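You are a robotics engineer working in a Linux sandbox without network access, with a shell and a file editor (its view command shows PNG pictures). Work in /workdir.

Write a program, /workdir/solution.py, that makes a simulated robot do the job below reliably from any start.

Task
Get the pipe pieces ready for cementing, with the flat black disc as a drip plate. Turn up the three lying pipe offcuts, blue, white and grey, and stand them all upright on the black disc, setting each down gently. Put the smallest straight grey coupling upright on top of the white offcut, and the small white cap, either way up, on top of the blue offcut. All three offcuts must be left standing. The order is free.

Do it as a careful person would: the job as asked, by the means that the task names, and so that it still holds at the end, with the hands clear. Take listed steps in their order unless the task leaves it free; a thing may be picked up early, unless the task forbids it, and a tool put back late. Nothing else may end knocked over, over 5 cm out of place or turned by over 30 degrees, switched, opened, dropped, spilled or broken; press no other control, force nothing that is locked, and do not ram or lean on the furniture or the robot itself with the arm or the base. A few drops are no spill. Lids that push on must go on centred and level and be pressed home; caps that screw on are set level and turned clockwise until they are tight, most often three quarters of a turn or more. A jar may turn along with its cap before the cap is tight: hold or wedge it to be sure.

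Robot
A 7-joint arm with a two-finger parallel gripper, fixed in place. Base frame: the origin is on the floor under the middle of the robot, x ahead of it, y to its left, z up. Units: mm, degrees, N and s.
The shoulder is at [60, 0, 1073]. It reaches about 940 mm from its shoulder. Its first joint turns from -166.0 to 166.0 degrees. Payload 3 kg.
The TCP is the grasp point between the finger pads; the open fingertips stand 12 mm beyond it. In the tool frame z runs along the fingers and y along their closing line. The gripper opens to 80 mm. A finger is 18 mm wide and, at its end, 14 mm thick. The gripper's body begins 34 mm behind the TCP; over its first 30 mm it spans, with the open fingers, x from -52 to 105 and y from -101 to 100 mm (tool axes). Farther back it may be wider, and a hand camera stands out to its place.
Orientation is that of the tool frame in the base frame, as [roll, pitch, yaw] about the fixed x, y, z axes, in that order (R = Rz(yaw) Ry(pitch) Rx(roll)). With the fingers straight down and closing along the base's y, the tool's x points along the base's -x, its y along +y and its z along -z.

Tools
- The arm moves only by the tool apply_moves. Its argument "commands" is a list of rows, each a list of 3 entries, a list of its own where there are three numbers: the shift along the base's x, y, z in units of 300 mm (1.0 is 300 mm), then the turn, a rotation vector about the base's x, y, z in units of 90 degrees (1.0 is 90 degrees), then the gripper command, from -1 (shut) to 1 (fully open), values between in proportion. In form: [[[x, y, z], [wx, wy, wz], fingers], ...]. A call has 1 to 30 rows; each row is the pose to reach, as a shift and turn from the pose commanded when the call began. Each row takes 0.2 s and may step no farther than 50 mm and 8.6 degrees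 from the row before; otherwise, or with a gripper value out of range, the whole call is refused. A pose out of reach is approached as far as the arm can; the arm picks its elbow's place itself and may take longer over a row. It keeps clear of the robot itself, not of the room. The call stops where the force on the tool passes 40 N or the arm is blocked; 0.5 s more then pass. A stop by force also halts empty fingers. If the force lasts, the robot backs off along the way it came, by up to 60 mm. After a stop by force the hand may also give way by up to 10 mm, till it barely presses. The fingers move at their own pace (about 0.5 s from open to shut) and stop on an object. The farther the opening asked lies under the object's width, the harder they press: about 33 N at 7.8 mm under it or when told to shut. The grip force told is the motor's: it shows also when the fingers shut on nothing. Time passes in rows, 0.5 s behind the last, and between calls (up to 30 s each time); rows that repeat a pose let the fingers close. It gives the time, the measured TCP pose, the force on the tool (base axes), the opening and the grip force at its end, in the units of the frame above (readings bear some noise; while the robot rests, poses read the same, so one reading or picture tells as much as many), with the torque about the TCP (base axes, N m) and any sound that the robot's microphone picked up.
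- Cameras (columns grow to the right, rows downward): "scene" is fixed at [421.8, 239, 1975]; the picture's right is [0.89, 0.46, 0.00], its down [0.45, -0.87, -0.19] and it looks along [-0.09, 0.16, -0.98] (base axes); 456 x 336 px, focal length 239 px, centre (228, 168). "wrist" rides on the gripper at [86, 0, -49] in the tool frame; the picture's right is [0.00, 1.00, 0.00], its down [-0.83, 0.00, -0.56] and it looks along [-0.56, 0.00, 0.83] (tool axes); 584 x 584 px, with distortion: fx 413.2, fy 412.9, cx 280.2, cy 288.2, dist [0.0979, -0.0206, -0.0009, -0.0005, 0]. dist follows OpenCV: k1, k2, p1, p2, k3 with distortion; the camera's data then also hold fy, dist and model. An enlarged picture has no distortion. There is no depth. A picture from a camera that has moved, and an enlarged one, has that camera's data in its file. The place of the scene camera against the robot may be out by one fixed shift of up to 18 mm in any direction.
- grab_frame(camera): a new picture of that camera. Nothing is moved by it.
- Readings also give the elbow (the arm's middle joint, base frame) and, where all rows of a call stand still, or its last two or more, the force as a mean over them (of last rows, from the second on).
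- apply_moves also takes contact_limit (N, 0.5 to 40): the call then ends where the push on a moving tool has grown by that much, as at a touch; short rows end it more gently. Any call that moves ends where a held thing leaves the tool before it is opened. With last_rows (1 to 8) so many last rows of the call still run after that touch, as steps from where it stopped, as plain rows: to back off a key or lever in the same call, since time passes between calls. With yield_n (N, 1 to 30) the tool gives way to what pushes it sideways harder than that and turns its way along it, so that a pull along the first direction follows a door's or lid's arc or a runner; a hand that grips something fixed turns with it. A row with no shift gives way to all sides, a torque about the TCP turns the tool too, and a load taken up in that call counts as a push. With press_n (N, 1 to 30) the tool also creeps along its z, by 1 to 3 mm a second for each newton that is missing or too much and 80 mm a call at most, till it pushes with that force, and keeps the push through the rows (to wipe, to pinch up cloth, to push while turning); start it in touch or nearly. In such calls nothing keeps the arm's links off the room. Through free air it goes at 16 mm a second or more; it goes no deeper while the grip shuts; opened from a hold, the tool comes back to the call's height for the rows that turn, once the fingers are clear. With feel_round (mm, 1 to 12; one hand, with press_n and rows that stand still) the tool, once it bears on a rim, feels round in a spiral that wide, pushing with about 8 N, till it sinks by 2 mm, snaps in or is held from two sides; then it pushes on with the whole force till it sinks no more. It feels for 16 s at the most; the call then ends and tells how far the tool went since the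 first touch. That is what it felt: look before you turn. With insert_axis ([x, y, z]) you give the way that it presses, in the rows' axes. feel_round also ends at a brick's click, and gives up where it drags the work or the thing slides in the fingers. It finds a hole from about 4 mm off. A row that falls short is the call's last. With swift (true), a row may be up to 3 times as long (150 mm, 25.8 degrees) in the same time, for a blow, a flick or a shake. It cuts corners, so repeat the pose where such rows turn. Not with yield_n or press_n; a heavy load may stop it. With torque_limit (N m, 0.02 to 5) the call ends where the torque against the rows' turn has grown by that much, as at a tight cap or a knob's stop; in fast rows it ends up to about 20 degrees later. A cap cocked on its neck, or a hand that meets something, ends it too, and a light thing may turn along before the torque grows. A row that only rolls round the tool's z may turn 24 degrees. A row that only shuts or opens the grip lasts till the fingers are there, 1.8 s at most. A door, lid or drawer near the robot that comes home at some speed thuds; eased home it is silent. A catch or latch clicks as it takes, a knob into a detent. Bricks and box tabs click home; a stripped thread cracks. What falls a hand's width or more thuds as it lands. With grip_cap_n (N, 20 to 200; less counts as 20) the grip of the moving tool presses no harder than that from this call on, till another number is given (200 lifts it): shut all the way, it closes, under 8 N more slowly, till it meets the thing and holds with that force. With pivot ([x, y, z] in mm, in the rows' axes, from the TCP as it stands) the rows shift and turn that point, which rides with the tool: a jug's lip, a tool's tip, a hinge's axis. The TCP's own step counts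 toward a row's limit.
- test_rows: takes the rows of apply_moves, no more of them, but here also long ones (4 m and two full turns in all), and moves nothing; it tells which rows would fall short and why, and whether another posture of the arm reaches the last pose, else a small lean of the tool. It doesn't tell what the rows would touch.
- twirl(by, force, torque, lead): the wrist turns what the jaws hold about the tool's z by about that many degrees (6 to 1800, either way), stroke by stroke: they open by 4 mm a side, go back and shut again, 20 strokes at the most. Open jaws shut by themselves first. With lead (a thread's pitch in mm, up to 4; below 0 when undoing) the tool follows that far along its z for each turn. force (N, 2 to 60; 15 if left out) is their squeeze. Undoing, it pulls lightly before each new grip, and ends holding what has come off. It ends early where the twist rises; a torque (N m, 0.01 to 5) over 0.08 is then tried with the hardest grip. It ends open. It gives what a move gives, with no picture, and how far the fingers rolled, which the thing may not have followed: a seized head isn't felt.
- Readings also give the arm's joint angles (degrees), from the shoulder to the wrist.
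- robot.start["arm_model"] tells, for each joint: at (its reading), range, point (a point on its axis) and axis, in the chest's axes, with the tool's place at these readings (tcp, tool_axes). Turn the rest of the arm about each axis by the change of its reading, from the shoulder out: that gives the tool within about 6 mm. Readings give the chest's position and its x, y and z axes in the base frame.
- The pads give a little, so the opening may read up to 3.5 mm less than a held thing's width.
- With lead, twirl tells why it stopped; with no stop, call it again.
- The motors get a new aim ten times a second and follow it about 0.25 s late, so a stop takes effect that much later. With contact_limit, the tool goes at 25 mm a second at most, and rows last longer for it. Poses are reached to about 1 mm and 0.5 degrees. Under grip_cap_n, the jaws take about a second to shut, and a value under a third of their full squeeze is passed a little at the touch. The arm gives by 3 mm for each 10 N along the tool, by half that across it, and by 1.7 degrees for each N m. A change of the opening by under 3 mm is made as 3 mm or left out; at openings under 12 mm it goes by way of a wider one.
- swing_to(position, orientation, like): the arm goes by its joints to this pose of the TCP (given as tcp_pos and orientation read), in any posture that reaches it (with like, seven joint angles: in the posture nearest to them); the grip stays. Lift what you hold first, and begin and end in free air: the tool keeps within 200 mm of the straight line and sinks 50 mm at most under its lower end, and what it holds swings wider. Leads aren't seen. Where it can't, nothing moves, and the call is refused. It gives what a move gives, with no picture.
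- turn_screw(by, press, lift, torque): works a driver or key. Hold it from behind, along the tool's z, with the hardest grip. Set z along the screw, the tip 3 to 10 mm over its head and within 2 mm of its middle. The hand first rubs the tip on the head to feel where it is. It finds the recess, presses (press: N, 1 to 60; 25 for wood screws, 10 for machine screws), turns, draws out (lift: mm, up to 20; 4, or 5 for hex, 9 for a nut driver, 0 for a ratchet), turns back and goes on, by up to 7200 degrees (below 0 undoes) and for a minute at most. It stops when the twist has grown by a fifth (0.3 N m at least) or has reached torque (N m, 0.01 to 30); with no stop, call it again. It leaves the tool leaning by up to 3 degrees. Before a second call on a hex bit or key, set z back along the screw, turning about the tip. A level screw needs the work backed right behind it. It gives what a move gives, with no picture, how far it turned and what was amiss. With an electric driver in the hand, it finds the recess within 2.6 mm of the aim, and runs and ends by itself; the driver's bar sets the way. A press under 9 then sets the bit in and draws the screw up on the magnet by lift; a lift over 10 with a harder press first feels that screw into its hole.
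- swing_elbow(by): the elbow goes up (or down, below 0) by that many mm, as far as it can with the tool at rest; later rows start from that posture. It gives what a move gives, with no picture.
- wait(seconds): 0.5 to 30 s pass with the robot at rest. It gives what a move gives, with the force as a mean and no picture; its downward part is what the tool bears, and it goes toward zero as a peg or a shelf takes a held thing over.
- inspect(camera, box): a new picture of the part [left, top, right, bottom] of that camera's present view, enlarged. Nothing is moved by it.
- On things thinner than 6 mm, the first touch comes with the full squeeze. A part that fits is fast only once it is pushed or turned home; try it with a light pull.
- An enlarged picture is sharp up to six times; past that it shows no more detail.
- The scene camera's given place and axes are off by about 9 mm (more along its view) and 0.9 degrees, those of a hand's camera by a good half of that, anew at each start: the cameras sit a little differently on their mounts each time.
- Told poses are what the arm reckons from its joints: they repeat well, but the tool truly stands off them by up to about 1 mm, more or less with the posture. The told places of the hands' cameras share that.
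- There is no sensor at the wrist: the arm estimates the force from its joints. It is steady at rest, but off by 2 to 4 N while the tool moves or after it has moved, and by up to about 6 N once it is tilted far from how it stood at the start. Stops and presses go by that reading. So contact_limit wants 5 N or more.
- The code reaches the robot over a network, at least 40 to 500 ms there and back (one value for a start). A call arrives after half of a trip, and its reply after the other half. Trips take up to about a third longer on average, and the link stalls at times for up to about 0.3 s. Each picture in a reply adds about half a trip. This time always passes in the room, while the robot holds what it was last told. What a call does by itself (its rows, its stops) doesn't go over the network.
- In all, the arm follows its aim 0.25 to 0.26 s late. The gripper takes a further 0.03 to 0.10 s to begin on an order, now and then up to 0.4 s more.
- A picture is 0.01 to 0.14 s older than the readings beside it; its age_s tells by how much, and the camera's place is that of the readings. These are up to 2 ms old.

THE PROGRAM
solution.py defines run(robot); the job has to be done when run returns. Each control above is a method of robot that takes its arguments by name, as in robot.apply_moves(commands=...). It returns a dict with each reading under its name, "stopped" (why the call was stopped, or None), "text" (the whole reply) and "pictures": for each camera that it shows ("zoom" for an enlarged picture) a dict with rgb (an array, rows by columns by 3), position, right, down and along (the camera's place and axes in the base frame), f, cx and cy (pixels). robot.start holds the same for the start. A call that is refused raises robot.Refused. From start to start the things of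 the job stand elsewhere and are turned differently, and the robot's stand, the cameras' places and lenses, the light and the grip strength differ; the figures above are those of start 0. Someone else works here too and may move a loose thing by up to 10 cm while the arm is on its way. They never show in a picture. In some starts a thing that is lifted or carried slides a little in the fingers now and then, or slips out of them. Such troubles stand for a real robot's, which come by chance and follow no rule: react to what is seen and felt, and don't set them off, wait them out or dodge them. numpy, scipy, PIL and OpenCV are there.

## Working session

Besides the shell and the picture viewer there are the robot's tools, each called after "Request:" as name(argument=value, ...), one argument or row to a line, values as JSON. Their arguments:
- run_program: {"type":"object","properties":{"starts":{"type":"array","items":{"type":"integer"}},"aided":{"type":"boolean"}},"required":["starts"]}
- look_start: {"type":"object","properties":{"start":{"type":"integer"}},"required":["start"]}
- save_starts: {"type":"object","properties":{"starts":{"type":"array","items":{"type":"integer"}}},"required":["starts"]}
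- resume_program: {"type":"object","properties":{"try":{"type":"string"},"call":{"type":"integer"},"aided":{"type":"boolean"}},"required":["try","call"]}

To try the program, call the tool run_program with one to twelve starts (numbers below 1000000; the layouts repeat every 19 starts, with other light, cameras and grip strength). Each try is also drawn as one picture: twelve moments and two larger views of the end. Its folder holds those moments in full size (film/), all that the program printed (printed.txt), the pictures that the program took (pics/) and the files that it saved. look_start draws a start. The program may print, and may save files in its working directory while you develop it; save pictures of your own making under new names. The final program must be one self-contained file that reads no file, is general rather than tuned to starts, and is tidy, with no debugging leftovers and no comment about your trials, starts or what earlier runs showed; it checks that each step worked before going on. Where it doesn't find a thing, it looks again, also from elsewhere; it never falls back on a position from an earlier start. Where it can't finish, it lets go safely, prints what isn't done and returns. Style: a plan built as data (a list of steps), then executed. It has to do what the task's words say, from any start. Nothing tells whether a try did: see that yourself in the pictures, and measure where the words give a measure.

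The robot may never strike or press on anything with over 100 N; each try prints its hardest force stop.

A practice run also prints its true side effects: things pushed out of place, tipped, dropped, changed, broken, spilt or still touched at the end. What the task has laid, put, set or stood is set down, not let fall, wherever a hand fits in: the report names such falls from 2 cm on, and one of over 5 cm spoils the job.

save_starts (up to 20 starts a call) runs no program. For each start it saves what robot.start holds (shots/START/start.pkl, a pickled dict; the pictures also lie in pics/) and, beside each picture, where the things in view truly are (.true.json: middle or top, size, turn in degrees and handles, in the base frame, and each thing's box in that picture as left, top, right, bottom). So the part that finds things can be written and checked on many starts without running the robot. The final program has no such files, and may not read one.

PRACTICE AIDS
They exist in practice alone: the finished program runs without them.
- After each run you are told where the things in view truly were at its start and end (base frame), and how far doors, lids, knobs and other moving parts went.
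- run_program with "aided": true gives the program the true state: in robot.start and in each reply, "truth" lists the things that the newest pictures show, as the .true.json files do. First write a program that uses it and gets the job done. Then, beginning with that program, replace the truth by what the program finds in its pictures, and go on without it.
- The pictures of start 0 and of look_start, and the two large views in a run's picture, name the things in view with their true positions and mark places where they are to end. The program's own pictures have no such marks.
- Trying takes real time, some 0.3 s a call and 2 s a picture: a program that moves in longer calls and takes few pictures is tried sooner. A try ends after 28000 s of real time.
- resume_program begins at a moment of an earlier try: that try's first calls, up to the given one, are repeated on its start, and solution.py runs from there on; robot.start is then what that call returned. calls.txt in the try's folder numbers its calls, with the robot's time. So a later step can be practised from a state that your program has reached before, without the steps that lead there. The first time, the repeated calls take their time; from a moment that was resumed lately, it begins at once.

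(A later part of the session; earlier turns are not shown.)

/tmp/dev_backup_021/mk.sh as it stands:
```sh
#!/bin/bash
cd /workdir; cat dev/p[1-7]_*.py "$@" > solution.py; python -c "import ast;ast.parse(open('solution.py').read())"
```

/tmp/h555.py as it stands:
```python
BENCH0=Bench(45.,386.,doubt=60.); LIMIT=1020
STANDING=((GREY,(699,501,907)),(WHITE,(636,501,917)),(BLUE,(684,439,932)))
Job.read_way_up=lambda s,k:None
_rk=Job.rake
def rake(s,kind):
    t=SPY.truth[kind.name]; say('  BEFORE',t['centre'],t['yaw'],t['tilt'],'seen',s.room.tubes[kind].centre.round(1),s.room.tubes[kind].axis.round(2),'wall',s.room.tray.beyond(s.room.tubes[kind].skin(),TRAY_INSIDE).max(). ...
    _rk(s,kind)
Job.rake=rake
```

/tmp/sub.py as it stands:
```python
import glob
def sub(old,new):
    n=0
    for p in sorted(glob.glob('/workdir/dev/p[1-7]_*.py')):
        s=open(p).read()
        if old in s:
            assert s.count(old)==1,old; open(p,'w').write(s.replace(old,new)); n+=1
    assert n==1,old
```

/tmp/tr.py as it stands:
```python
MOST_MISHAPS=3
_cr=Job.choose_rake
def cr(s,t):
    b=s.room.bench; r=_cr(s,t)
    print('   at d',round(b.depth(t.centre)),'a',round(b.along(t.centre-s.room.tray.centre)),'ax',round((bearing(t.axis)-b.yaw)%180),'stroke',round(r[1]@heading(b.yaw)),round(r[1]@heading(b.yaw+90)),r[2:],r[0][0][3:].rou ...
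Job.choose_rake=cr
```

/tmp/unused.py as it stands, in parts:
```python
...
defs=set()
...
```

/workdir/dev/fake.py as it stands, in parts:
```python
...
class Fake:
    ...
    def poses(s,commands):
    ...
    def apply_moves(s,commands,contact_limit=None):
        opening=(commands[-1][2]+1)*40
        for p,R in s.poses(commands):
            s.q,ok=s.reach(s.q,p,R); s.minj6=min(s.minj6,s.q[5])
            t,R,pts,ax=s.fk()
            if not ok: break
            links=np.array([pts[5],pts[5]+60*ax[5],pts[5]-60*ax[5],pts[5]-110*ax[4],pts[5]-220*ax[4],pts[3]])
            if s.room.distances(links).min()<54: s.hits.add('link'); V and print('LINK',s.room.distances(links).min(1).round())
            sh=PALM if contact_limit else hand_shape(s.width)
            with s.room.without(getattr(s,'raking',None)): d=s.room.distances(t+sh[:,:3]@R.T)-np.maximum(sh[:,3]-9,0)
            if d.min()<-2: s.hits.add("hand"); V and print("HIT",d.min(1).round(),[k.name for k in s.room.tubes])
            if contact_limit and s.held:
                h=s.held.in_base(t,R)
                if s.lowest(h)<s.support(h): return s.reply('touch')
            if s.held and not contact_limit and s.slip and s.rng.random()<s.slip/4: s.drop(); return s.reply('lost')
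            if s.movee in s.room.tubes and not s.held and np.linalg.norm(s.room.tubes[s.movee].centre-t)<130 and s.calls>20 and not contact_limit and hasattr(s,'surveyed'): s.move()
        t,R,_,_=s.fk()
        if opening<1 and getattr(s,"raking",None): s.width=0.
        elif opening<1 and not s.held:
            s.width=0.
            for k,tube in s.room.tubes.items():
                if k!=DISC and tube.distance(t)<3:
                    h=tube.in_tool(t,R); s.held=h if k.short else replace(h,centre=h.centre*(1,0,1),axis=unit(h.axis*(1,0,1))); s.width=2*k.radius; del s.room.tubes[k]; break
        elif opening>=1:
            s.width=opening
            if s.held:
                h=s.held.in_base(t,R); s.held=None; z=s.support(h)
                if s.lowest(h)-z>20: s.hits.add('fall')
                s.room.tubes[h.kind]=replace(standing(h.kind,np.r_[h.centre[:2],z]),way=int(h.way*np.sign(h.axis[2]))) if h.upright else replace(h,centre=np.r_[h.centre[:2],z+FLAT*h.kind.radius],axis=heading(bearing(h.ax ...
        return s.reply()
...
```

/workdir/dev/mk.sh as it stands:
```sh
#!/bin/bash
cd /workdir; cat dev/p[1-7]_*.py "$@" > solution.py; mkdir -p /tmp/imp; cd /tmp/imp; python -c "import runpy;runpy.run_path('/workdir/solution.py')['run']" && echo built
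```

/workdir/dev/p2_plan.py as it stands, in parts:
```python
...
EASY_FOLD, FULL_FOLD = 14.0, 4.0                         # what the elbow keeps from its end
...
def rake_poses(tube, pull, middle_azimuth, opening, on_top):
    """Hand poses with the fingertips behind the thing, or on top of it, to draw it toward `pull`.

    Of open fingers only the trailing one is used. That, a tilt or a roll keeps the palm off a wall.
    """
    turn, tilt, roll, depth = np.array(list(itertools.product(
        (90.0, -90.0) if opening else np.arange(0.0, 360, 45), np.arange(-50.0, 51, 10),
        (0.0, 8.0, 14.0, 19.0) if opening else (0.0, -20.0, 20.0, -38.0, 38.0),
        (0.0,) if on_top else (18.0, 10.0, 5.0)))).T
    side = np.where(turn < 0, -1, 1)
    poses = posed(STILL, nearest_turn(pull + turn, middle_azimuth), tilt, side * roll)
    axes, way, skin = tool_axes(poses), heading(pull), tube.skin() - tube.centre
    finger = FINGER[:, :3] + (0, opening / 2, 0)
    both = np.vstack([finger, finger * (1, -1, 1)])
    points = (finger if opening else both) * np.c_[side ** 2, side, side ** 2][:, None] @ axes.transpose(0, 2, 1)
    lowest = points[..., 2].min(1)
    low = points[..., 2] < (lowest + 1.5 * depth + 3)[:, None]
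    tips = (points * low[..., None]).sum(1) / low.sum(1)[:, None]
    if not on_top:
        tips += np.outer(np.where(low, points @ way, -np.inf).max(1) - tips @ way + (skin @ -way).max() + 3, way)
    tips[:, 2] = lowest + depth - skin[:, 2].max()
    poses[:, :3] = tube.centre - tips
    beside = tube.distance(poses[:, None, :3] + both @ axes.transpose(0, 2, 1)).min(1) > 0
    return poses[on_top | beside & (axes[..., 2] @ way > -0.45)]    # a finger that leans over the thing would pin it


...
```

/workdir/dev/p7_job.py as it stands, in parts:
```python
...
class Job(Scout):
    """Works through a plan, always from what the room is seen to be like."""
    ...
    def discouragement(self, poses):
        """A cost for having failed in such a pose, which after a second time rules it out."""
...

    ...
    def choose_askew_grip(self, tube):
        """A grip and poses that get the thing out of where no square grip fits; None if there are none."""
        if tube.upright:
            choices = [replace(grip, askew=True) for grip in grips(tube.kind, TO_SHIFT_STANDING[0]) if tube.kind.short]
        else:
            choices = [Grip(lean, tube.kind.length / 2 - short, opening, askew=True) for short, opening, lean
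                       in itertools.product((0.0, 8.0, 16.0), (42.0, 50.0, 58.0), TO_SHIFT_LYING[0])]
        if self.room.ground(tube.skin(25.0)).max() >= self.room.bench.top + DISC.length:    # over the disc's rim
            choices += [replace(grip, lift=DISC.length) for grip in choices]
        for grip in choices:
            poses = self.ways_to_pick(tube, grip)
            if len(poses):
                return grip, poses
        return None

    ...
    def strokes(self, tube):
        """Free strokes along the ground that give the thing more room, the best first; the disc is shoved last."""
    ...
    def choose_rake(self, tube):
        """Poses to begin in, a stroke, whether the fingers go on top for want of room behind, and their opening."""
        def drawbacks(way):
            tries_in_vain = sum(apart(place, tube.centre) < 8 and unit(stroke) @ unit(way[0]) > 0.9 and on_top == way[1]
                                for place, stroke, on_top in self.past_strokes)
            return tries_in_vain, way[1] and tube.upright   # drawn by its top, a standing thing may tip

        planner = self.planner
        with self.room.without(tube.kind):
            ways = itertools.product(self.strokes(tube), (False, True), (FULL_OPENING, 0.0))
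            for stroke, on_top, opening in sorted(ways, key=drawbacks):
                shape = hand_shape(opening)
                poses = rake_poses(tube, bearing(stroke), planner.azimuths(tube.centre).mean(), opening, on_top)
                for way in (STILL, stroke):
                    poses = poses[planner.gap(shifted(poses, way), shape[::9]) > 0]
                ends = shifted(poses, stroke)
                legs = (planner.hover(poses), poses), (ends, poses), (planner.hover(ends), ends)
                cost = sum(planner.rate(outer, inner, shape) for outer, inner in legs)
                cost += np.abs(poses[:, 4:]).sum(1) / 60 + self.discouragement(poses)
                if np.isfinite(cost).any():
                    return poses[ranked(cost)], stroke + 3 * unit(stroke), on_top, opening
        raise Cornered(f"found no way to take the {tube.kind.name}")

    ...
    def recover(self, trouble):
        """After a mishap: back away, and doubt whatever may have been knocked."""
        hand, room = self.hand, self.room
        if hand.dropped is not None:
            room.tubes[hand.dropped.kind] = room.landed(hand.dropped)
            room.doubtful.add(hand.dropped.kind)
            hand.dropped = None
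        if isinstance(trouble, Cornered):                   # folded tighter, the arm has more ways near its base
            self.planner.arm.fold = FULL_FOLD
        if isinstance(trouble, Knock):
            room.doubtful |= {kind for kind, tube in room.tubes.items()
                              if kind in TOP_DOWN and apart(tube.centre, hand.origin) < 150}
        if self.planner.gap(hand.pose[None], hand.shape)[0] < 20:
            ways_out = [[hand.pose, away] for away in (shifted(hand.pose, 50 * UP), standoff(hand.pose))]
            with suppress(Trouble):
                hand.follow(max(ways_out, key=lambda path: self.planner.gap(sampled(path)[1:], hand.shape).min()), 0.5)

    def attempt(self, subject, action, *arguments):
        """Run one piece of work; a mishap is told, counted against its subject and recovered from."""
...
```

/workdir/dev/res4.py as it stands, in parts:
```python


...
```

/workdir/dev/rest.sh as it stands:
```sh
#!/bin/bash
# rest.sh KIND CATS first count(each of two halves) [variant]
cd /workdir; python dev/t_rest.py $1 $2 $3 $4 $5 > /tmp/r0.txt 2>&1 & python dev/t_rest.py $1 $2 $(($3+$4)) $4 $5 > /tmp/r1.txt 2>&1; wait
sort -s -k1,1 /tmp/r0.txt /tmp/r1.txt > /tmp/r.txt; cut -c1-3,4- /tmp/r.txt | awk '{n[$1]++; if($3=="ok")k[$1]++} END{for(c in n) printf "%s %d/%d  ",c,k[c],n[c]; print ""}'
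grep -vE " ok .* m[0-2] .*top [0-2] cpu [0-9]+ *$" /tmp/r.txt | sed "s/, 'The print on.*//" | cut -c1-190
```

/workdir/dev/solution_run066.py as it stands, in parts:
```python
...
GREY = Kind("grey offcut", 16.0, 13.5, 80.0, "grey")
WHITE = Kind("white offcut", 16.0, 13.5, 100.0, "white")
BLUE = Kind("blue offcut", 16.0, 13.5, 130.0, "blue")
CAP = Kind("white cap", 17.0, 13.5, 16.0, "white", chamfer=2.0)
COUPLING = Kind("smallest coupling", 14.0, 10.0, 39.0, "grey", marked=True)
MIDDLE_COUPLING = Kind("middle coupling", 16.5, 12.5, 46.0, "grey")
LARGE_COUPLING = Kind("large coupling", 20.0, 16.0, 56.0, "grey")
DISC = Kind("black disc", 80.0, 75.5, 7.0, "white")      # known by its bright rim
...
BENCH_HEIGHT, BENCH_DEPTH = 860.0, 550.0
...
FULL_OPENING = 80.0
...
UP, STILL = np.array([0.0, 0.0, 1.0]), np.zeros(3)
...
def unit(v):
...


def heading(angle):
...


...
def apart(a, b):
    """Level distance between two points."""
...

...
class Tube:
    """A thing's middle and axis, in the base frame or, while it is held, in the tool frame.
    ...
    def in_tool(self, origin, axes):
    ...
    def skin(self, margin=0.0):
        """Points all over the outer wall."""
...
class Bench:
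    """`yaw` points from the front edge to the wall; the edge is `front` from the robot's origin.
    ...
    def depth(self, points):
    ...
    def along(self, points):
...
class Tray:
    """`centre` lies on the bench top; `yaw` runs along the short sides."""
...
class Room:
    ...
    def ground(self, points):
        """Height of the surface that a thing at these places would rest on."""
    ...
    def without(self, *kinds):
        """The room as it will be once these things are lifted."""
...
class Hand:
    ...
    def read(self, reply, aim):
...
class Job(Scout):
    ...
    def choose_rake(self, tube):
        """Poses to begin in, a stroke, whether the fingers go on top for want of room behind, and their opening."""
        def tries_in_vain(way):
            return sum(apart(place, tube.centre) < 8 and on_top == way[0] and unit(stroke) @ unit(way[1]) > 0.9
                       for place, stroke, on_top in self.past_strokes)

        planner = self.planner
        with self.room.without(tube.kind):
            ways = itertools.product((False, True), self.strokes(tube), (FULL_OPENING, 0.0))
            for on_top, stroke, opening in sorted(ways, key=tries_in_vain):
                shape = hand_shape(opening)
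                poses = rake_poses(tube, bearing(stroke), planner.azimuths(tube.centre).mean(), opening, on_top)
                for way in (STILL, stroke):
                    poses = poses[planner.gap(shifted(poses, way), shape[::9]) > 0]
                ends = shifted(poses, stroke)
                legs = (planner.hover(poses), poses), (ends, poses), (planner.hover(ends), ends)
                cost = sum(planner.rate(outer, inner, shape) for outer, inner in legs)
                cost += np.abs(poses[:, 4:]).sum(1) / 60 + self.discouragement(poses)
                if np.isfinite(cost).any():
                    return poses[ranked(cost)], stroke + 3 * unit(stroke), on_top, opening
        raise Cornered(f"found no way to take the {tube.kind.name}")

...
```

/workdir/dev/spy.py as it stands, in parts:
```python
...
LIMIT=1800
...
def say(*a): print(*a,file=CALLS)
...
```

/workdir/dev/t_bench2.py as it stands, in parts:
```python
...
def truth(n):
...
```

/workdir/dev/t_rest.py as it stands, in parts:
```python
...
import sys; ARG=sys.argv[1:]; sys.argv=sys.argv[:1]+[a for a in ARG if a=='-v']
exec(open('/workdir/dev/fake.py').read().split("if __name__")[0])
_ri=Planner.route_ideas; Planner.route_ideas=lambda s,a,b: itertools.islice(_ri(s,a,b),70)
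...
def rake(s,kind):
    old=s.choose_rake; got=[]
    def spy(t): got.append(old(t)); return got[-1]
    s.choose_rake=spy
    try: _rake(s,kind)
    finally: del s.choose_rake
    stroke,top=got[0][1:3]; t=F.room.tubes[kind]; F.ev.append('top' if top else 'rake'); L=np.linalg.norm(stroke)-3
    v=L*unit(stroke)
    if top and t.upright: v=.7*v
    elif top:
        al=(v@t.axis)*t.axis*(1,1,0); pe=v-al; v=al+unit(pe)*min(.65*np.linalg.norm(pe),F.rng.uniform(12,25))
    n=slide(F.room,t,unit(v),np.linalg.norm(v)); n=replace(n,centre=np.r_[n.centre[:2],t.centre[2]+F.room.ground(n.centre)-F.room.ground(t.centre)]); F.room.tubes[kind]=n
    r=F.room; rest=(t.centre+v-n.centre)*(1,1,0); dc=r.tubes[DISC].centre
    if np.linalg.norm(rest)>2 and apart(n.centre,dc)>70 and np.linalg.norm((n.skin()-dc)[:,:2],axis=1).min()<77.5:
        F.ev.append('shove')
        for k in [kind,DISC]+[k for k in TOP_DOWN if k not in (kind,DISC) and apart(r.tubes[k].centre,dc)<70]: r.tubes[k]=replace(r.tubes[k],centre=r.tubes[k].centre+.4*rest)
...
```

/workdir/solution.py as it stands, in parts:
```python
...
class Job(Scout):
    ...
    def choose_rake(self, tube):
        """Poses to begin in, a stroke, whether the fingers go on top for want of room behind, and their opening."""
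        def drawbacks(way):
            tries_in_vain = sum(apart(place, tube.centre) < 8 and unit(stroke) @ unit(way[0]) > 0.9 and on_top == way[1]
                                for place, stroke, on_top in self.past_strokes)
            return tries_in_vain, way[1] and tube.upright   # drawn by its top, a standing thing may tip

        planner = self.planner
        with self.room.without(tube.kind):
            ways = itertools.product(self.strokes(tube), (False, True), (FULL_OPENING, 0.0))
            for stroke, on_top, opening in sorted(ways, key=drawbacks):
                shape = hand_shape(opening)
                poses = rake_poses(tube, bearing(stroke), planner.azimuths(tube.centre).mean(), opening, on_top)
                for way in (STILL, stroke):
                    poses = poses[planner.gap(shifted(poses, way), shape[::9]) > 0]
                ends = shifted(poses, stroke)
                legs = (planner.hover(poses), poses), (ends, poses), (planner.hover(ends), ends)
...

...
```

```bash
cd /workdir && pkill -f t_rest.py; python - <<'E'
import os
os.chdir('/workdir')
exec(open('/tmp/sub.py').read())
sub('''        if self.room.ground(tube.skin(25.0)).max() >= self.room.bench.top + DISC.length:    # over the disc's rim
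            choices += [replace(grip, lift=DISC.length) for grip in choices]
''','''            if self.room.ground(tube.skin(25.0)).max() >= self.room.bench.top + DISC.length:    # by the disc's rim
                choices += [replace(grip, lift=DISC.length) for grip in choices]
''')
sub('''        if isinstance(trouble, Cornered):                   # folded tighter, the arm has more ways near its base
            self.planner.arm.fold = FULL_FOLD
''','''        if isinstance(trouble, Cornered):                   # fold the arm tighter, and go as near the wall as things lie
            hindmost = max(room.bench.depth(tube.skin()).max() for tube in room.tubes.values())
            room.bench = replace(room.bench, doubt=np.clip(BENCH_DEPTH - hindmost, -6, room.bench.doubt))
            self.planner.arm.fold = FULL_FOLD
''')
E
echo "MOST_MISHAPS=4" > /tmp/v4.py; (for a in "COUPLING C" "GREY C" "CAP C"; do echo "== $a"; dev/rest.sh $a 0 5 /tmp/v4.py; done) > /tmp/reg2.txt 2>&1; cat /tmp/reg2.txt
```

```text
Still running in the background as job /tmp/bash_jobs.1000/594cd969c71f (pid 18562).
```

```bash
sleep 420; cat /tmp/reg2.txt
```

```text
== COUPLING C
C 7/10  
C 1 FAIL yaw 45 front 436 d 533 a -486 ax 96 m4 calls 23 rakes 0 top 0 cpu 31   {'found no way to take the it.': 4}
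C 3 ok   yaw 45 front 386 d 533 a -472 ax 99 m3 calls 120 rakes 0 top 0 cpu 26   {'found no way to take the it.': 1}
C 4 FAIL yaw 45 front 386 d 528 a -641 up m4 calls 13 rakes 0 top 0 cpu 82   {'found no way to take the it.': 4
C 5 ok   yaw 45 front 386 d 527 a -317 ax 121 m2 calls 101 rakes 0 top 0 cpu 16   {'found no way to take the it.': 1}
C 6 ok   yaw 45 front 386 d 445 a -432 ax 110 m2 calls 231 rakes 0 top 0 cpu 37  ['hand'] {'found no clear way.': 2}
C 9 FAIL yaw 45 front 386 d 536 a -641 up m4 calls 13 rakes 0 top 0 cpu 75   {'found no way to take the it.': 4
== GREY C
C 10/10  
C 1 ok   yaw 45 front 436 d 518 a -486 ax 65 m0 calls 122 rakes 0 top 3 cpu 27   
C 5 ok   yaw 45 front 386 d 531 a -317 ax 93 m1 calls 154 rakes 0 top 5 cpu 39   {'found no way to take the it.': 1}
== CAP C
C 4/10  
C 0 FAIL yaw 45 front 436 d 455 a -579 up m4 calls 10 rakes 0 top 0 cpu 142   {'found no way to take the it.': 4}
C 1 FAIL yaw 45 front 436 d 533 a -486 up m4 calls 11 rakes 0 top 0 cpu 76   {'found no way to take the it.': 4}
C 2 FAIL yaw 0 front 386 d 533 a -593 up m4 calls 11 rakes 0 top 0 cpu 74   {'found no way to take the it.': 4}
C 3 ok   yaw 45 front 386 d 533 a -472 up m1 calls 73 rakes 0 top 1 cpu 44  ['hand'] {'found no way to take the it.': 1}
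C 4 ok   yaw 45 front 386 d 528 a -641 up m1 calls 46 rakes 1 top 1 cpu 51  ['hand'] {'found no way to take the it.': 1}
C 5 FAIL yaw 45 front 386 d 533 a -317 up m4 calls 11 rakes 0 top 0 cpu 76   {'found no way to take the it.': 4}
C 7 FAIL yaw 0 front 436 d 532 a -267 up m4 calls 10 rakes 0 top 0 cpu 79   {'found no way to take the it.': 4}
C 9 FAIL yaw 45 front 386 d 533 a -641 up m4 calls 16 rakes 0 top 0 cpu 76   {'found no way to take the it.': 4}
```

```bash
cd /workdir && python - <<'E'
import os
os.chdir('/workdir')
exec(open('/tmp/sub.py').read())
sub("np.arange(-50.0, 51, 10),","np.arange(-70.0, 51, 10),")
E
echo "MOST_MISHAPS=2" > /tmp/v2.py; (for s in 0 1 2; do python dev/t_rest.py CAP C $s 1 /tmp/v2.py; done; python dev/t_rest.py COUPLING C 1 1 /tmp/v4.py) > /tmp/a.txt 2>&1 & (for s in 5 7 9; do python dev/t_rest.py CAP C $s 1 /tmp/v2.py; done;  python dev/t_rest.py COUPLING C 4 1 /tmp/v4.py) > /tmp/b.txt 2>&1; wait; cat /tmp/a.txt /tmp/b.txt | cut -c1-170
```

```text
C 0 ok   yaw 45 front 436 d 455 a -579 up m0 calls 35 rakes 0 top 1 cpu 30   
C 1 FAIL yaw 45 front 436 d 533 a -486 up m2 calls 7 rakes 0 top 0 cpu 41   {'found no way to take the it.': 2}
C 2 FAIL yaw 0 front 386 d 533 a -593 up m2 calls 7 rakes 0 top 0 cpu 41   {'found no way to take the it.': 2}
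C 1 FAIL yaw 45 front 436 d 533 a -486 ax 96 m4 calls 23 rakes 0 top 0 cpu 34   {'found no way to take the it.': 4}
C 5 ok   yaw 45 front 386 d 533 a -317 up m1 calls 94 rakes 3 top 1 cpu 102   {'found no way to take the it.': 1}
C 7 FAIL yaw 0 front 436 d 532 a -267 up m2 calls 6 rakes 0 top 0 cpu 41   {'found no way to take the it.': 2}
C 9 FAIL yaw 45 front 386 d 533 a -641 up m2 calls 12 rakes 0 top 0 cpu 44   {'found no way to take the it.': 2}
C 4 ok   yaw 45 front 386 d 528 a -641 up m1 calls 82 rakes 0 top 1 cpu 30   
```

```bash
cd /workdir && cat > /tmp/tr2.py <<'E'
MOST_MISHAPS=2
_cr=Job.choose_rake
def cr(s,t):
    b=s.room.bench; r=s.room
    with r.without(t.kind): S=s.strokes(t)
    E=sys.stderr; d=r.tubes[DISC].centre
    print('   ends',[(round(b.depth(p)),round(b.along(p-r.tray.centre))) for p in (t.top,t.foot)],'disc',round(b.depth(d)),round(b.along(d-r.tray.centre)),'strokes',[(round(x@heading(b.yaw)),round(x@heading(b.yaw+90))) for x in S],file=E)
    x=_cr(s,t); print('   ->',x[1].round(),x[2:],file=E); return x
Job.choose_rake=cr
E
(python dev/t_rest.py BLUE B 1 1 /tmp/tr2.py > /tmp/a.txt 2>&1 &  python dev/t_rest.py BLUE B 2 1 /tmp/tr2.py > /tmp/b.txt 2>&1; wait); cat /tmp/a.txt /tmp/b.txt
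```

```text
   ends [(466, -268), (340, -238)] disc 341 -366 strokes [(-6, -25), (-10, -41)]
   ends [(466, -268), (340, -238)] disc 341 -366 strokes [(-6, -25), (-10, -41)]
B 1 FAIL yaw 45 front 436 d 403 a -253 ax 167 m2 calls 11 rakes 0 top 0 cpu 13   {'found no way to take the it.': 2}
   ends [(378, -211), (488, -280)] disc 458 -398 strokes [(-14, -22), (-22, -36)]
   ends [(378, -211), (488, -280)] disc 458 -398 strokes [(-14, -22), (-22, -36)]
B 2 FAIL yaw 0 front 386 d 433 a -246 ax 148 m2 calls 12 rakes 0 top 0 cpu 12   {'found no way to take the it.': 2}
```

```bash
cd /workdir && python - <<'E'
import os
os.chdir('/workdir')
exec(open('/tmp/sub.py').read())
sub("    turn, tilt, roll, depth = np.array(","    turn, tilt, roll, depth, off_middle = np.array(")
sub("""        (0.0,) if on_top else (18.0, 10.0, 5.0)))).T
""","""        (0.0,) if on_top else (18.0, 10.0, 5.0), (0.0, -0.3, 0.3) if on_top and not tube.upright else (0.0,)))).T
""")
sub("""    poses[:, :3] = tube.centre - tips
""","""    poses[:, :3] = tube.centre + np.outer(off_middle, tube.top - tube.foot) - tips
""")
sub("""                cost += np.abs(poses[:, 4:]).sum(1) / 60 + self.discouragement(poses)
""","""                cost += np.abs(poses[:, 4:]).sum(1) / 60 + self.discouragement(poses)
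""")
E
(python dev/t_rest.py BLUE B 1 1 /tmp/tr2.py > /tmp/a.txt 2>&1 &  python dev/t_rest.py BLUE B 2 1 /tmp/tr2.py > /tmp/b.txt 2>&1; wait); cat /tmp/a.txt /tmp/b.txt | cut -c1-220
```

```text
   ends [(466, -268), (340, -238)] disc 341 -366 strokes [(-6, -25), (-10, -41)]
   ends [(466, -268), (340, -238)] disc 341 -366 strokes [(-6, -25), (-10, -41)]
B 1 FAIL yaw 45 front 436 d 403 a -253 ax 167 m2 calls 11 rakes 0 top 0 cpu 13   {'found no way to take the it.': 2}
   ends [(378, -211), (488, -280)] disc 458 -398 strokes [(-14, -22), (-22, -36)]
   -> [-15. -25.   0.] (True, 0.0)
   ends [(369, -225), (479, -294)] disc 458 -398 strokes [(-14, -22)]
   -> [-15. -25.   0.] (True, 80.0)
   ends [(360, -239), (470, -308)] disc 458 -398 strokes []
   ends [(360, -239), (470, -308)] disc 458 -398 strokes []
B 2 FAIL yaw 0 front 386 d 433 a -246 ax 148 m2 calls 57 rakes 0 top 2 cpu 33   {'found no way to take the it.': 2}
```

```bash
cd /workdir && grep "ROOM\|MOUNT" runs/074_start552/moves.txt
```

```text
  MOUNT [-0.1   1.85 -3.99 -0.07 -0.24 -0.01]
  ROOM Bench(yaw=np.float64(44.800000000000004), front=np.float64(430.0), top=860.0, doubt=10.0, low_from=np.float64(63.554512189141576)) Tray(centre=array([283.25064088, 663.98257353, 860.        ]), yaw=np.float64(47.857973623551665), doubt=0.0) {'blue offcut': [667.2, 101.8, 875.2], 'black disc': [631.0, 475.7, 863.5], 'white offcut': [439.7, 354.4, 875.2], 'large coupling': [221.2, 686.7, 892.0], 'middle coupling': [130.6, 680.1, 887.0], 'smallest coupling': [162.7, 728.6, 883.5], 'grey offcut': [544.4, 509.0, 875.2], 'white cap': [517.9, 402.1, 868.0]} 6 (np.float64(-397.92257009202973), np.float64(402.34274765225734)) 0.4690362
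```

```bash
cd /workdir && cat > /tmp/h552b.py <<'E'


BENCH0=Bench(45.,436.,doubt=60.); LIMIT=1100
def survey(s):
    room=s.room; s.hand.mount=np.array([-0.1,1.85,-3.99,-0.07,-0.24,-0.01]); room.warmth=.469
    room.bench=Bench(44.8,430.,doubt=10.,low_from=63.6); room.tray=Tray(np.array([283.25,664,860]),47.86); room.span=(-400,402)
    for k,c in ((LARGE_COUPLING,(221.2,686.7,892)),(MIDDLE_COUPLING,(130.6,680.1,887)),(DISC,(631,475.7,863.5)),(CAP,(517.9,402.1,868)),(COUPLING,(162.7,728.6,883.5))): room.tubes[k]=Tube(k,np.array(c,float),UP)
    for k,c,a in ((BLUE,(667.2,101.8,875.2),45),(WHITE,(439.7,354.4,875.2),45),(GREY,(546,509,875.2),59)): room.tubes[k]=Tube(k,np.array(c),heading(a))
Job.survey=survey
_rp=rake_poses; OFF=[None]
def rake_poses(tube,pull,m,opening,on_top): 
    r=_rp(tube,pull,m,opening,on_top)
    return r[:0] if not on_top else r if tube.upright else r[OFF[0]::3]
def work(s):
    s.survey()
    for kind,a,L,off in ((COUPLING,30,26,0),(CAP,-45,42,0),(BLUE,135,42,1),(BLUE,45,60,2),(WHITE,-45,26,0)):
        OFF[0]=off; s.strokes=lambda tube:[L*heading(a)]
        s.attempt(None,s.find,kind); t=SPY.truth[kind.name]; say('  BEFORE',kind.name,t['centre'],t['yaw'],t['tilt'])
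        s.attempt(None,s.rake,kind); s.attempt(None,s.find,kind)
        t=SPY.truth[kind.name]; say('  AFTER',t['centre'],t['yaw'],t['tilt'])
Job.work=work
E
dev/mk.sh dev/spy.py dev/res4.py /tmp/h552b.py
```

```text
built
```

Request:
resume_program(
  try="068_start552",
  call=177,
  aided=true,
)

```text
start 552: the program ran to its end; ended at 545 s after 95 calls; force stops 0; side effects: none; picture: runs/075_start552/film.png
truly, at the start (base frame, mm): pipe offcut middle [438.0, 354.0, 875.0], turned -45.0 degrees; reactor disc middle [617.0, 482.0, 863.0], turned 40.0 degrees; pipe coupling middle [163.0, 729.0, 884.0], turned -136.0 degrees; pipe offcut middle [566.0, 240.0, 875.0], turned -45.0 degrees; pipe offcut middle [668.0, 103.0, 875.0], turned -45.0 degrees; end cap middle [518.0, 403.0, 868.0], turned -21.0 degrees
truly, at the end (base frame, mm): pipe offcut middle [453.0, 340.0, 875.0], turned -45.0 degrees; reactor disc middle [630.0, 477.0, 863.0], turned 42.0 degrees; pipe coupling middle [188.0, 744.0, 884.0], turned -137.0 degrees; pipe offcut middle [546.0, 510.0, 875.0], turned 150.0 degrees; pipe offcut middle [701.0, 158.0, 875.0], turned -43.0 degrees; end cap middle [550.0, 372.0, 868.0], turned -21.0 degrees; pipe elbow middle [382.0, 659.0, 883.0], turned -122.0 degrees; cable gland middle [689.0, 619.0, 1219.0], turned 168.0 degrees; small parts bin middle [689.0, 619.0, 1230.0], turned -135.0 degrees; flare nut middle [767.0, 541.0, 1214.0], turned 101.0 degrees; small parts bin middle [767.0, 541.0, 1230.0], turned -135.0 degrees; thread tape middle [845.0, 463.0, 1212.0], turned -19.0 degrees; parts tray middle [283.0, 665.0, 915.0], turned -132.0 degrees; small parts bin middle [845.0, 463.0, 1230.0],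 turned -135.0 degrees; thread tape middle [534.0, 774.0, 1182.0], turned 169.0 degrees; small parts bin middle [534.0, 774.0, 1200.0], turned -135.0 degrees
Not done: the grey offcut is not seen standing on the black disc.
Not done: the white offcut is not seen standing on the black disc.
Not done: the blue offcut is not seen standing on the black disc.
Not done: the smallest coupling is not seen standing on the white offcut.
Not done: the white cap is not seen standing on the blue offcut.
robot time 544.7 pictures 15
```

```bash
cd /workdir && d=$(ls -d runs/*_start552 | tail -1); echo $d; grep -A2 "stopped" $d/moves.txt | cut -c1-110;  grep "BEFORE\|AFTER\|RAKE\|TROUBLE" $d/moves.txt | cut -c1-190
```

```text
runs/075_start552
     385.1 19 [202.9, 755.0, 915.3] [179.8, 9.9, -60.2] [-0.3, -1.3, 0.4] 79.9 [59, 49, 26, 75, -16, 53, -35] 
     386.5 3 [202.8, 755.1, 915.1] [179.6, 10.1, -60.1] [0.0, -1.7, 4.1] 79.9 [59, 49, 26, 75, -16, 53, -35]  
  TRUTH moved smallest coupling [163.0, 729.0, 884.0] -> [188.0, 744.0, 883.0] 0
--
     420.7 19 [551.3, 369.5, 888.9] [-179.7, -0.1, -135.0] [0.5, -2.2, 0.4] 79.9 [31, 25, 6, 113, -4, 42, -5] 
     422.2 3 [551.4, 369.6, 888.5] [-180.0, 0.0, -135.4] [-0.7, -2.5, 3.5] 79.9 [31, 25, 6, 113, -4, 42, -5]  
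  TRUTH moved white cap [518.0, 403.0, 868.0] -> [549.0, 373.0, 868.0] 0
--
     455.8 18 [607.4, 107.5, 902.6] [-179.8, -0.1, -135.0] [-1.5, -0.7, 2.3] 79.9 [10, 15, 1, 126, -1, 39, -33
     457.3 3 [607.5, 107.1, 902.3] [-179.4, -0.1, -135.0] [-0.4, -0.7, 3.5] 79.9 [10, 15, 1, 126, -1, 39, -33]
  TRUTH moved blue offcut [668.0, 102.0, 875.0] -> [656.0, 114.0, 875.0] 90
--
     492.3 20 [715.3, 174.7, 902.9] [-179.8, 0.1, 134.9] [-0.2, 0.2, -1.2] 79.9 [22, 34, -8, 96, 6, 51, 57] st
     493.8 3 [716.5, 174.8, 902.5] [-179.8, 0.1, 134.9] [1.8, 1.7, 3.5] 79.7 [22, 34, -8, 96, 6, 51, 57]  
  TRUTH moved blue offcut [657.0, 114.0, 875.0] -> [701.0, 158.0, 875.0] 90
--
     531.8 19 [472.1, 319.6, 903.0] [179.9, -0.1, -135.1] [0.2, 0.0, -2.1] 79.9 [23, 11, 14, 133, -4, 37, -4] 
     533.3 3 [472.3, 319.8, 902.8] [179.8, 0.0, -135.0] [-1.8, -1.4, 3.3] 79.9 [23, 11, 14, 133, -4, 37, -4]  
  TRUTH moved white offcut [439.0, 354.0, 875.0] -> [453.0, 340.0, 875.0] 90
  BEFORE smallest coupling [163.0, 729.0, 884.0] -136.0 0
  RAKE [203. 754. 916. 120.  10.   0.] [25. 14.  0.] (True, 80.0)
  AFTER [188.0, 744.0, 884.0] -137.0 0
  BEFORE white cap [518.0, 403.0, 868.0] -21.0 0
  RAKE [551. 369. 888.  45.   0.   0.] [ 32. -32.   0.] (True, 80.0)
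  AFTER [550.0, 372.0, 868.0] -21.0 0
  BEFORE blue offcut [668.0, 103.0, 875.0] -45.0 90
  RAKE [607. 108. 903.  45.   0.  -0.] [-32.  32.   0.] (True, 80.0)
  AFTER [656.0, 114.0, 875.0] -43.0 90
  BEFORE blue offcut [656.0, 114.0, 875.0] -43.0 90
  RAKE [716. 174. 903. -45.   0.  -0.] [45. 45.  0.] (True, 80.0)
  AFTER [701.0, 158.0, 875.0] -43.0 90
  BEFORE white offcut [438.0, 354.0, 875.0] -45.0 90
  RAKE [472. 320. 903.  45.   0.   0.] [ 21. -21.   0.] (True, 80.0)
  AFTER [453.0, 340.0, 875.0] -45.0 90
```

```bash
cd /workdir && python - <<'E'
import os
os.chdir('/workdir')
exec(open('/tmp/sub.py').read())
sub('''        def drawbacks(way):
            tries_in_vain = sum(apart(place, tube.centre) < 8 and unit(stroke) @ unit(way[0]) > 0.9 and on_top == way[1]
                                for place, stroke, on_top in self.past_strokes)
            return tries_in_vain, way[1] and tube.upright   # drawn by its top, a standing thing may tip
''','''        def tries_in_vain(way):
            return sum(apart(place, tube.centre) < 8 and unit(stroke) @ unit(way[0]) > 0.9 and on_top == way[1]
                       for place, stroke, on_top in self.past_strokes)
''')
sub("self.strokes(tube), (False, True), (FULL_OPENING, 0.0))","self.strokes(tube), (True, False), (FULL_OPENING, 0.0))")
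sub("key=drawbacks","key=tries_in_vain")
sub('''"""Poses to begin in, a stroke, whether the fingers go on top for want of room behind, and their opening."""''','''"""Poses to begin in, a stroke, whether the fingers go on top of the thing or behind it, and their opening."""''')
s=open('dev/t_rest.py').read()
s=s.replace("if top and t.upright: v=.7*v","if top and t.upright: v=1.0*v")
open('dev/t_rest.py','w').write(s)
s=open('dev/fake.py').read()
s=s.replace("h=tube.in_tool(t,R); s.held=h if k.short else","h=tube.in_tool(t,R); s.held=h if tube.upright or k.short and abs(h.axis[1])>.7 else")
open('dev/fake.py','w').write(s)
E
dev/mk.sh; awk 'length>120' solution.py; python /tmp/unused.py; diff dev/solution_run066.py solution.py
```

```text
built
        if isinstance(trouble, Cornered):                   # fold the arm tighter, and go as near the wall as things lie
once only: []
623a624
>     `lift` keeps the fingertips that much higher over the ground.
628a630
>     lift: float = 0.0
663c665
<     places[:, 2] = np.maximum(places[:, 2], ground + fingertips(tilt))
---
>     places[:, 2] = np.maximum(places[:, 2], ground + grip.lift + fingertips(tilt))
674,675c676,677
<     turn, tilt, roll, depth = np.array(list(itertools.product(
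<         (90.0, -90.0) if opening else np.arange(0.0, 360, 45), np.arange(-50.0, 51, 10),
---
>     turn, tilt, roll, depth, off_middle = np.array(list(itertools.product(
>         (90.0, -90.0) if opening else np.arange(0.0, 360, 45), np.arange(-70.0, 51, 10),
677c679
<         (0.0,) if on_top else (18.0, 10.0, 5.0)))).T
---
>         (0.0,) if on_top else (18.0, 10.0, 5.0), (0.0, -0.3, 0.3) if on_top and not tube.upright else (0.0,)))).T
682,683c684,685
<     points = finger if opening else np.vstack([finger, finger * (1, -1, 1)])
<     points = points * np.c_[side ** 2, side, side ** 2][:, None] @ axes.transpose(0, 2, 1)
---
>     both = np.vstack([finger, finger * (1, -1, 1)])
>     points = (finger if opening else both) * np.c_[side ** 2, side, side ** 2][:, None] @ axes.transpose(0, 2, 1)
690,691c692,694
<     poses[:, :3] = tube.centre - tips
<     return poses[on_top | (axes[..., 2] @ way > -0.45)]     # a finger that leans over the thing would pin it
---
>     poses[:, :3] = tube.centre + np.outer(off_middle, tube.top - tube.foot) - tips
>     beside = tube.distance(poses[:, None, :3] + both @ axes.transpose(0, 2, 1)).min(1) > 0
>     return poses[on_top | beside & (axes[..., 2] @ way > -0.45)]    # a finger that leans over the thing would pin it
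697c700
<     if grip.askew:
---
>     if grip.askew and tube.kind.short:                      # a long thing turns square as the fingers close
1637c1640
<         """A grip and poses that get a short thing out of where no square grip fits; None if there are none."""
---
>         """A grip and poses that get the thing out of where no square grip fits; None if there are none."""
1639c1642
<             choices = [replace(grip, askew=True) for grip in grips(tube.kind, TO_SHIFT_STANDING[0])]
---
>             choices = [replace(grip, askew=True) for grip in grips(tube.kind, TO_SHIFT_STANDING[0]) if tube.kind.short]
1643c1646,1648
<         for grip in choices if tube.kind.short else ():
---
>             if self.room.ground(tube.skin(25.0)).max() >= self.room.bench.top + DISC.length:    # by the disc's rim
>                 choices += [replace(grip, lift=DISC.length) for grip in choices]
>         for grip in choices:
1671c1676
<         """Free strokes along the ground that give the thing more room, the best first."""
---
>         """Free strokes along the ground that give the thing more room, the best first; the disc is shoved last."""
1674c1679,1680
<         strokes = np.vstack([length * heading(first + np.arange(0.0, 360, step)) for length in (26.0, 42.0, 60.0)])
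---
>         lengths = (26.0, 42.0, 60.0) if tube.kind.short else (26.0, 42.0, 60.0, 85.0, 115.0)
>         strokes = np.vstack([length * heading(first + np.arange(0.0, 360, step)) for length in lengths])
1676,1678c1682,1686
<         with room.without(DISC):
<             for i, stroke in enumerate(strokes):
<                 gaps = room.distances(skin[skin[:, 2] > tube.centre[2]] + np.linspace(STILL, stroke, 8)[:, None]).min(2)
---
>         for i, stroke in enumerate(strokes):
>             sweep = skin + np.linspace(STILL, stroke, 8)[:, None]
>             shoved = [DISC] if (room.ground(sweep) - sweep[..., 2]).max() > 5 else []
>             with room.without(*shoved):
>                 gaps = room.distances(sweep[:, skin[:, 2] > tube.centre[2]]).min(2)
1680c1688
<                 if free and room.bench.depth(skin + stroke).min() > brink:
---
>                 if free and room.bench.depth(sweep).min() > brink:
1683c1691
<                     cost[i] = np.linalg.norm(stroke) / 1500 - gain if gain > 0.01 else np.inf
---
>                     cost[i] = np.linalg.norm(stroke) / 1500 + len(shoved) - gain if gain > 0.01 else np.inf
1687c1695
<         """Poses to begin in, a stroke, whether the fingers go on top for want of room behind, and their opening."""
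---
>         """Poses to begin in, a stroke, whether the fingers go on top of the thing or behind it, and their opening."""
1689c1697
<             return sum(apart(place, tube.centre) < 8 and on_top == way[0] and unit(stroke) @ unit(way[1]) > 0.9
---
>             return sum(apart(place, tube.centre) < 8 and unit(stroke) @ unit(way[0]) > 0.9 and on_top == way[1]
1694,1695c1702,1703
<             ways = itertools.product((False, True), self.strokes(tube), (FULL_OPENING, 0.0))
<             for on_top, stroke, opening in sorted(ways, key=tries_in_vain):
---
>             ways = itertools.product(self.strokes(tube), (True, False), (FULL_OPENING, 0.0))
>             for stroke, on_top, opening in sorted(ways, key=tries_in_vain):
1752,1753c1760,1762
<             pose = shifted(hand.pose, -1.0 * UP)
<         if hand.feel_toward(shifted(pose, stroke), 9, 2.5):
---
>             hand.feel_toward(shifted(hand.pose, -2.5 * UP), 15, 1.0)    # the arm's give makes that a light press
>             pose = hand.pose
>         if hand.feel_toward(shifted(pose, stroke), 12 if on_top else 9, 2.5):
1757c1766
<         back = shifted(hand.pose, 4 * UP if on_top else -2 * unit(stroke))
---
>         back = shifted(hand.pose, 6 * UP if on_top else -2 * unit(stroke))
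1906c1915,1917
<         if isinstance(trouble, Cornered):                   # folded tighter, the arm has more ways near its base
---
>         if isinstance(trouble, Cornered):                   # fold the arm tighter, and go as near the wall as things lie
>             hindmost = max(room.bench.depth(tube.skin()).max() for tube in room.tubes.values())
>             room.bench = replace(room.bench, doubt=np.clip(BENCH_DEPTH - hindmost, -6, room.bench.doubt))
```

```bash
cd /workdir && python - <<'E'
import os
os.chdir('/workdir')
exec(open('/tmp/sub.py').read())
sub('''        if isinstance(trouble, Cornered):                   # fold the arm tighter, and go as near the wall as things lie
            hindmost = max(room.bench.depth(tube.skin()).max() for tube in room.tubes.values())
            room.bench = replace(room.bench, doubt=np.clip(BENCH_DEPTH - hindmost, -6, room.bench.doubt))
            self.planner.arm.fold = FULL_FOLD
''','''        if isinstance(trouble, Cornered):                   # go as near the wall as things lie, and fold the arm more
            hindmost = max(room.bench.depth(tube.skin()).max() for tube in room.tubes.values())
            room.bench = replace(room.bench, doubt=np.clip(BENCH_DEPTH - hindmost, -6, room.bench.doubt))
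            self.planner.arm.fold = FULL_FOLD
''')
E
dev/mk.sh; awk 'length>120' solution.py; (for a in "COUPLING ABEF 10 4" "WHITE ABCFG 10 4" "CAP AFG 10 3"; do echo "== $a"; dev/rest.sh $a /tmp/v4.py; done) > /tmp/reg3.txt 2>&1; cat /tmp/reg3.txt
```

```text
built
Still running in the background as job /tmp/bash_jobs.1000/e81e0eda10ed (pid 18923).
```

```bash
cat /tmp/reg3.txt; cd /workdir; ls -d runs/*_start537; ls /tmp/h5*.py; cat /tmp/h537.py
```

```text
== COUPLING ABEF 10 4
A 8/8  B 8/8  E 7/8  F 8/8  
B 17 ok   yaw 45 front 436 d 413 a -179 ax 110 m0 calls 75 rakes 0 top 2 cpu 17  ['hand'] 
E 17 FAIL yaw 45 front 436 d 310 a 178 ax 107 m4 calls 12 rakes 0 top 0 cpu 34   {'found no way to take the it.': 4}
== WHITE ABCFG 10 4
A 8/8  B 7/8  C 8/8  F 7/8  G 7/8  
A 10 ok   yaw 45 front 336 d 231 a -232 ax 22 m0 calls 107 rakes 0 top 3 cpu 28   
A 11 ok   yaw 45 front 336 d 298 a -225 ax 168 m0 calls 127 rakes 0 top 4 cpu 29   
A 13 ok   yaw 45 front 386 d 197 a -222 ax 179 m0 calls 107 rakes 0 top 5 cpu 42   
B 10 ok   yaw 45 front 336 d 410 a -255 ax 167 m0 calls 166 rakes 0 top 3 cpu 33   
B 11 FAIL yaw 45 front 336 d 429 a -226 ax 129 m4 calls 550 rakes 0 top 24 cpu 220   {"the it is still out of the fingers' reac": 4}
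B 14 ok   yaw 45 front 336 d 421 a -232 ax 127 m0 calls 156 rakes 0 top 5 cpu 38   
B 17 ok   yaw 45 front 436 d 425 a -182 ax 44 m0 calls 80 rakes 0 top 3 cpu 18   
C 15 ok   yaw 0 front 436 d 524 a -351 ax 102 m2 calls 250 rakes 0 top 7 cpu 51   {"the it is still out of the fingers' reac": 1, 'found no clear way.': 1}
C 17 ok   yaw 45 front 436 d 497 a -243 ax 13 m0 calls 79 rakes 0 top 3 cpu 23   
F 10 FAIL yaw 45 front 336 d 495 a -762 ax 68 m4 calls 17 rakes 0 top 0 cpu 29   {'found no way to take the it.': 4}
G 11 ok   yaw 45 front 336 d 27 a -231 ax 67 m1 calls 55 rakes 0 top 0 cpu 8   {'found no way to take the it.': 1}
G 13 FAIL yaw 45 front 386 d 53 a -145 ax 180 m4 calls 43 rakes 0 top 2 cpu 22   {'found no way to take the it.': 4}
== CAP AFG 10 3
A 6/6  F 6/6  G 6/6  
G 13 ok   yaw 45 front 386 d 53 a -145 up m3 calls 49 rakes 0 top 1 cpu 106   {'found no clear way.': 2, 'found no way to take the it.': 1}
runs/060_start537
runs/061_start537
runs/062_start537
runs/063_start537
runs/064_start537
runs/065_start537
/tmp/h537.py
/tmp/h552.py
/tmp/h552b.py
/tmp/h555.py
/tmp/h555b.py
BENCH0=Bench(45.,380.,doubt=60.); LIMIT=2500
STANDING=((GREY,(793,333,907)),(WHITE,(731,348,917)),(BLUE,(762,277,932)))
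```

```bash
cd /workdir && (for a in "COUPLING E 17" "WHITE F 10" "WHITE G 13" "WHITE B 11"; do SRC=dev/old9 python dev/t_rest.py $a 1 /tmp/v4.py; done > /tmp/a.txt 2>&1 & (python dev/t_rest.py WHITE B 11 1 /tmp/tr.py /tmp/v2.py; python dev/t_rest.py WHITE G 13 1 /tmp/tr2.py;  python dev/t_rest.py WHITE F 10 1 /tmp/tr2.py; python dev/t_rest.py COUPLING E 17 1 /tmp/tr2.py) > /tmp/b.txt 2>&1; wait); cat /tmp/a.txt /tmp/b.txt | cut -c1-260
```

```text
E 17 FAIL yaw 45 front 436 d 310 a 178 ax 107 m4 calls 12 rakes 0 top 0 cpu 27   {'found no way to take the it.': 4}
F 10 FAIL yaw 45 front 336 d 495 a -762 ax 68 m4 calls 17 rakes 0 top 0 cpu 9   {'found no way to take the it.': 4}
G 13 FAIL yaw 45 front 386 d 53 a -145 ax 180 m4 calls 33 rakes 1 top 0 cpu 7   {'found no way to take the it.': 4}
B 11 FAIL yaw 45 front 336 d 429 a -226 ax 129 m4 calls 553 rakes 0 top 18 cpu 138   {"the it is still out of the fingers' reac": 2, 'the arm fell short of a pose.': 2}
   at d 429 a -226 ax 129 stroke -91 -75 (True, 80.0) [174. -20.  -8.] crowd 0.4
   at d 425 a -229 ax 129 stroke -91 -75 (True, 80.0) [174. -20.  -8.] crowd 0.39
   at d 425 a -229 ax 129 stroke -91 -75 (True, 80.0) [174. -20.  -8.] crowd 0.39
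   at d 425 a -229 ax 129 stroke -91 -75 (True, 80.0) [174. -20.  -8.] crowd 0.39
   at d 425 a -229 ax 129 stroke -91 -75 (True, 80.0) [174. -20.  -8.] crowd 0.39
   at d 425 a -229 ax 129 stroke -91 -75 (True, 80.0) [174. -20.  -8.] crowd 0.39
   at d 425 a -229 ax 129 stroke -91 -75 (True, 80.0) [174. -20.  -8.] crowd 0.39
   at d 425 a -229 ax 129 stroke -91 -75 (True, 80.0) [174. -20.  -8.] crowd 0.39
   at d 425 a -229 ax 129 stroke -91 -75 (True, 80.0) [174. -20.  -8.] crowd 0.39
   at d 425 a -229 ax 129 stroke -91 -75 (True, 80.0) [174. -20.  -8.] crowd 0.39
   at d 425 a -229 ax 129 stroke -91 -75 (True, 80.0) [174. -20.  -8.] crowd 0.39
   at d 425 a -229 ax 129 stroke -91 -75 (True, 80.0) [174. -20.  -8.] crowd 0.39
B 11 FAIL yaw 45 front 336 d 429 a -226 ax 129 m2 calls 272 rakes 0 top 12 cpu 109   {"the it is still out of the fingers' reac": 2}
   ends [(3, -145), (103, -146)] disc 359 -548 strokes [(0, -42), (0, -26)]
   -> [ 32. -32.   0.] (True, 0.0)
   ends [(3, -158), (103, -159)] disc 359 -548 strokes [(0, -26)]
   -> [ 20. -21.   0.] (True, 0.0)
   ends [(3, -175), (103, -175)] disc 359 -548 strokes []
   ends [(3, -175), (103, -175)] disc 359 -548 strokes []
G 13 FAIL yaw 45 front 386 d 53 a -145 ax 180 m2 calls 39 rakes 0 top 2 cpu 14   {'found no way to take the it.': 2}
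   ends [(514, -716), (476, -808)] disc 438 -664 strokes [(-44, -106), (-32, -79), (-23, -55), (-16, -39), (-10, -24), (-24, 10)]
   ends [(514, -716), (476, -808)] disc 438 -664 strokes [(-44, -106), (-32, -79), (-23, -55), (-16, -39), (-10, -24), (-24, 10)]
F 10 FAIL yaw 45 front 336 d 495 a -762 ax 68 m2 calls 13 rakes 0 top 0 cpu 14   {'found no way to take the it.': 2}
   ends [(304, 196), (316, 159)] disc 320 -500 strokes [(-41, -44), (-57, -18), (-40, -12), (-14, -58), (-29, -31), (-9, -41), (-18, -19), (-6, -25), (18, -57), (12, -40), (-25, -8), (8, -25), (19, -18)]
   ends [(304, 196), (316, 159)] disc 320 -500 strokes [(-41, -44), (-57, -18), (-40, -12), (-14, -58), (-29, -31), (-9, -41), (-18, -19), (-6, -25), (18, -57), (12, -40), (-25, -8), (8, -25), (19, -18)]
E 17 FAIL yaw 45 front 436 d 310 a 178 ax 107 m2 calls 8 rakes 0 top 0 cpu 21   {'found no way to take the it.': 2}
```

```bash
cd /workdir && head -3 runs/065_start537/calls.txt; wc -l runs/06[0-5]_start537/calls.txt; sed -n 2p runs/065_start537/moves.txt | cut -c1-100; grep "RAKE\|GRIP\|TRUTH" runs/065_start537/moves.txt | cut -c1-160 | head -20; diff <(cut -d' ' -f1-4 runs/060_start537/calls.txt) <(cut -d' ' -f1-4 runs/065_start537/calls.txt) | head -3
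```

```text
1 0.6 s test_rows
2 2.8 s apply_moves
3 4.0 s wait
 1257 runs/060_start537/calls.txt
  353 runs/061_start537/calls.txt
  558 runs/062_start537/calls.txt
  615 runs/063_start537/calls.txt
  701 runs/064_start537/calls.txt
  606 runs/065_start537/calls.txt
 4090 total
     566.3 15 [60.1, 460.5, 1190.8] [179.6, -34.0, 41.5] [-0.3, -1.4, -0.3] 80.0 [59, -36, 33, 139, 
  GRIP (Grip(lean=41, depth=11.5, opening=50.0, askew=True), array([560., 553., 877., -49., -49.,   0.]))
  GRIP (Grip(lean=38, depth=7.799999999999999, opening=37.0, askew=False), array([513., 322., 877.,  20., -52.,   0.]))
  GRIP (Grip(lean=-38, depth=11.142857142857142, opening=42.0, askew=False), array([502., 320., 888.,  21., -38.,   0.]))
  GRIP (Grip(lean=-38, depth=np.float64(-1.497082321211586), opening=48.0, askew=False), array([608., 100., 877.,  25., -38.,   0.]))
  GRIP (Grip(lean=-38, depth=np.float64(-1.497082321211586), opening=48.0, askew=False), array([674., 157., 877., -16., -38.,   0.]))
354,1257c354,606
< 354 572.4 s test_rows
< 355 573.9 s apply_moves
```

```bash
cd /workdir && sed -i '/^Job.read_way_up/d; s/LIMIT=1020/LIMIT=1500/' /tmp/h555.py && dev/mk.sh dev/spy.py dev/res4.py /tmp/h555.py
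```

```text
built
```

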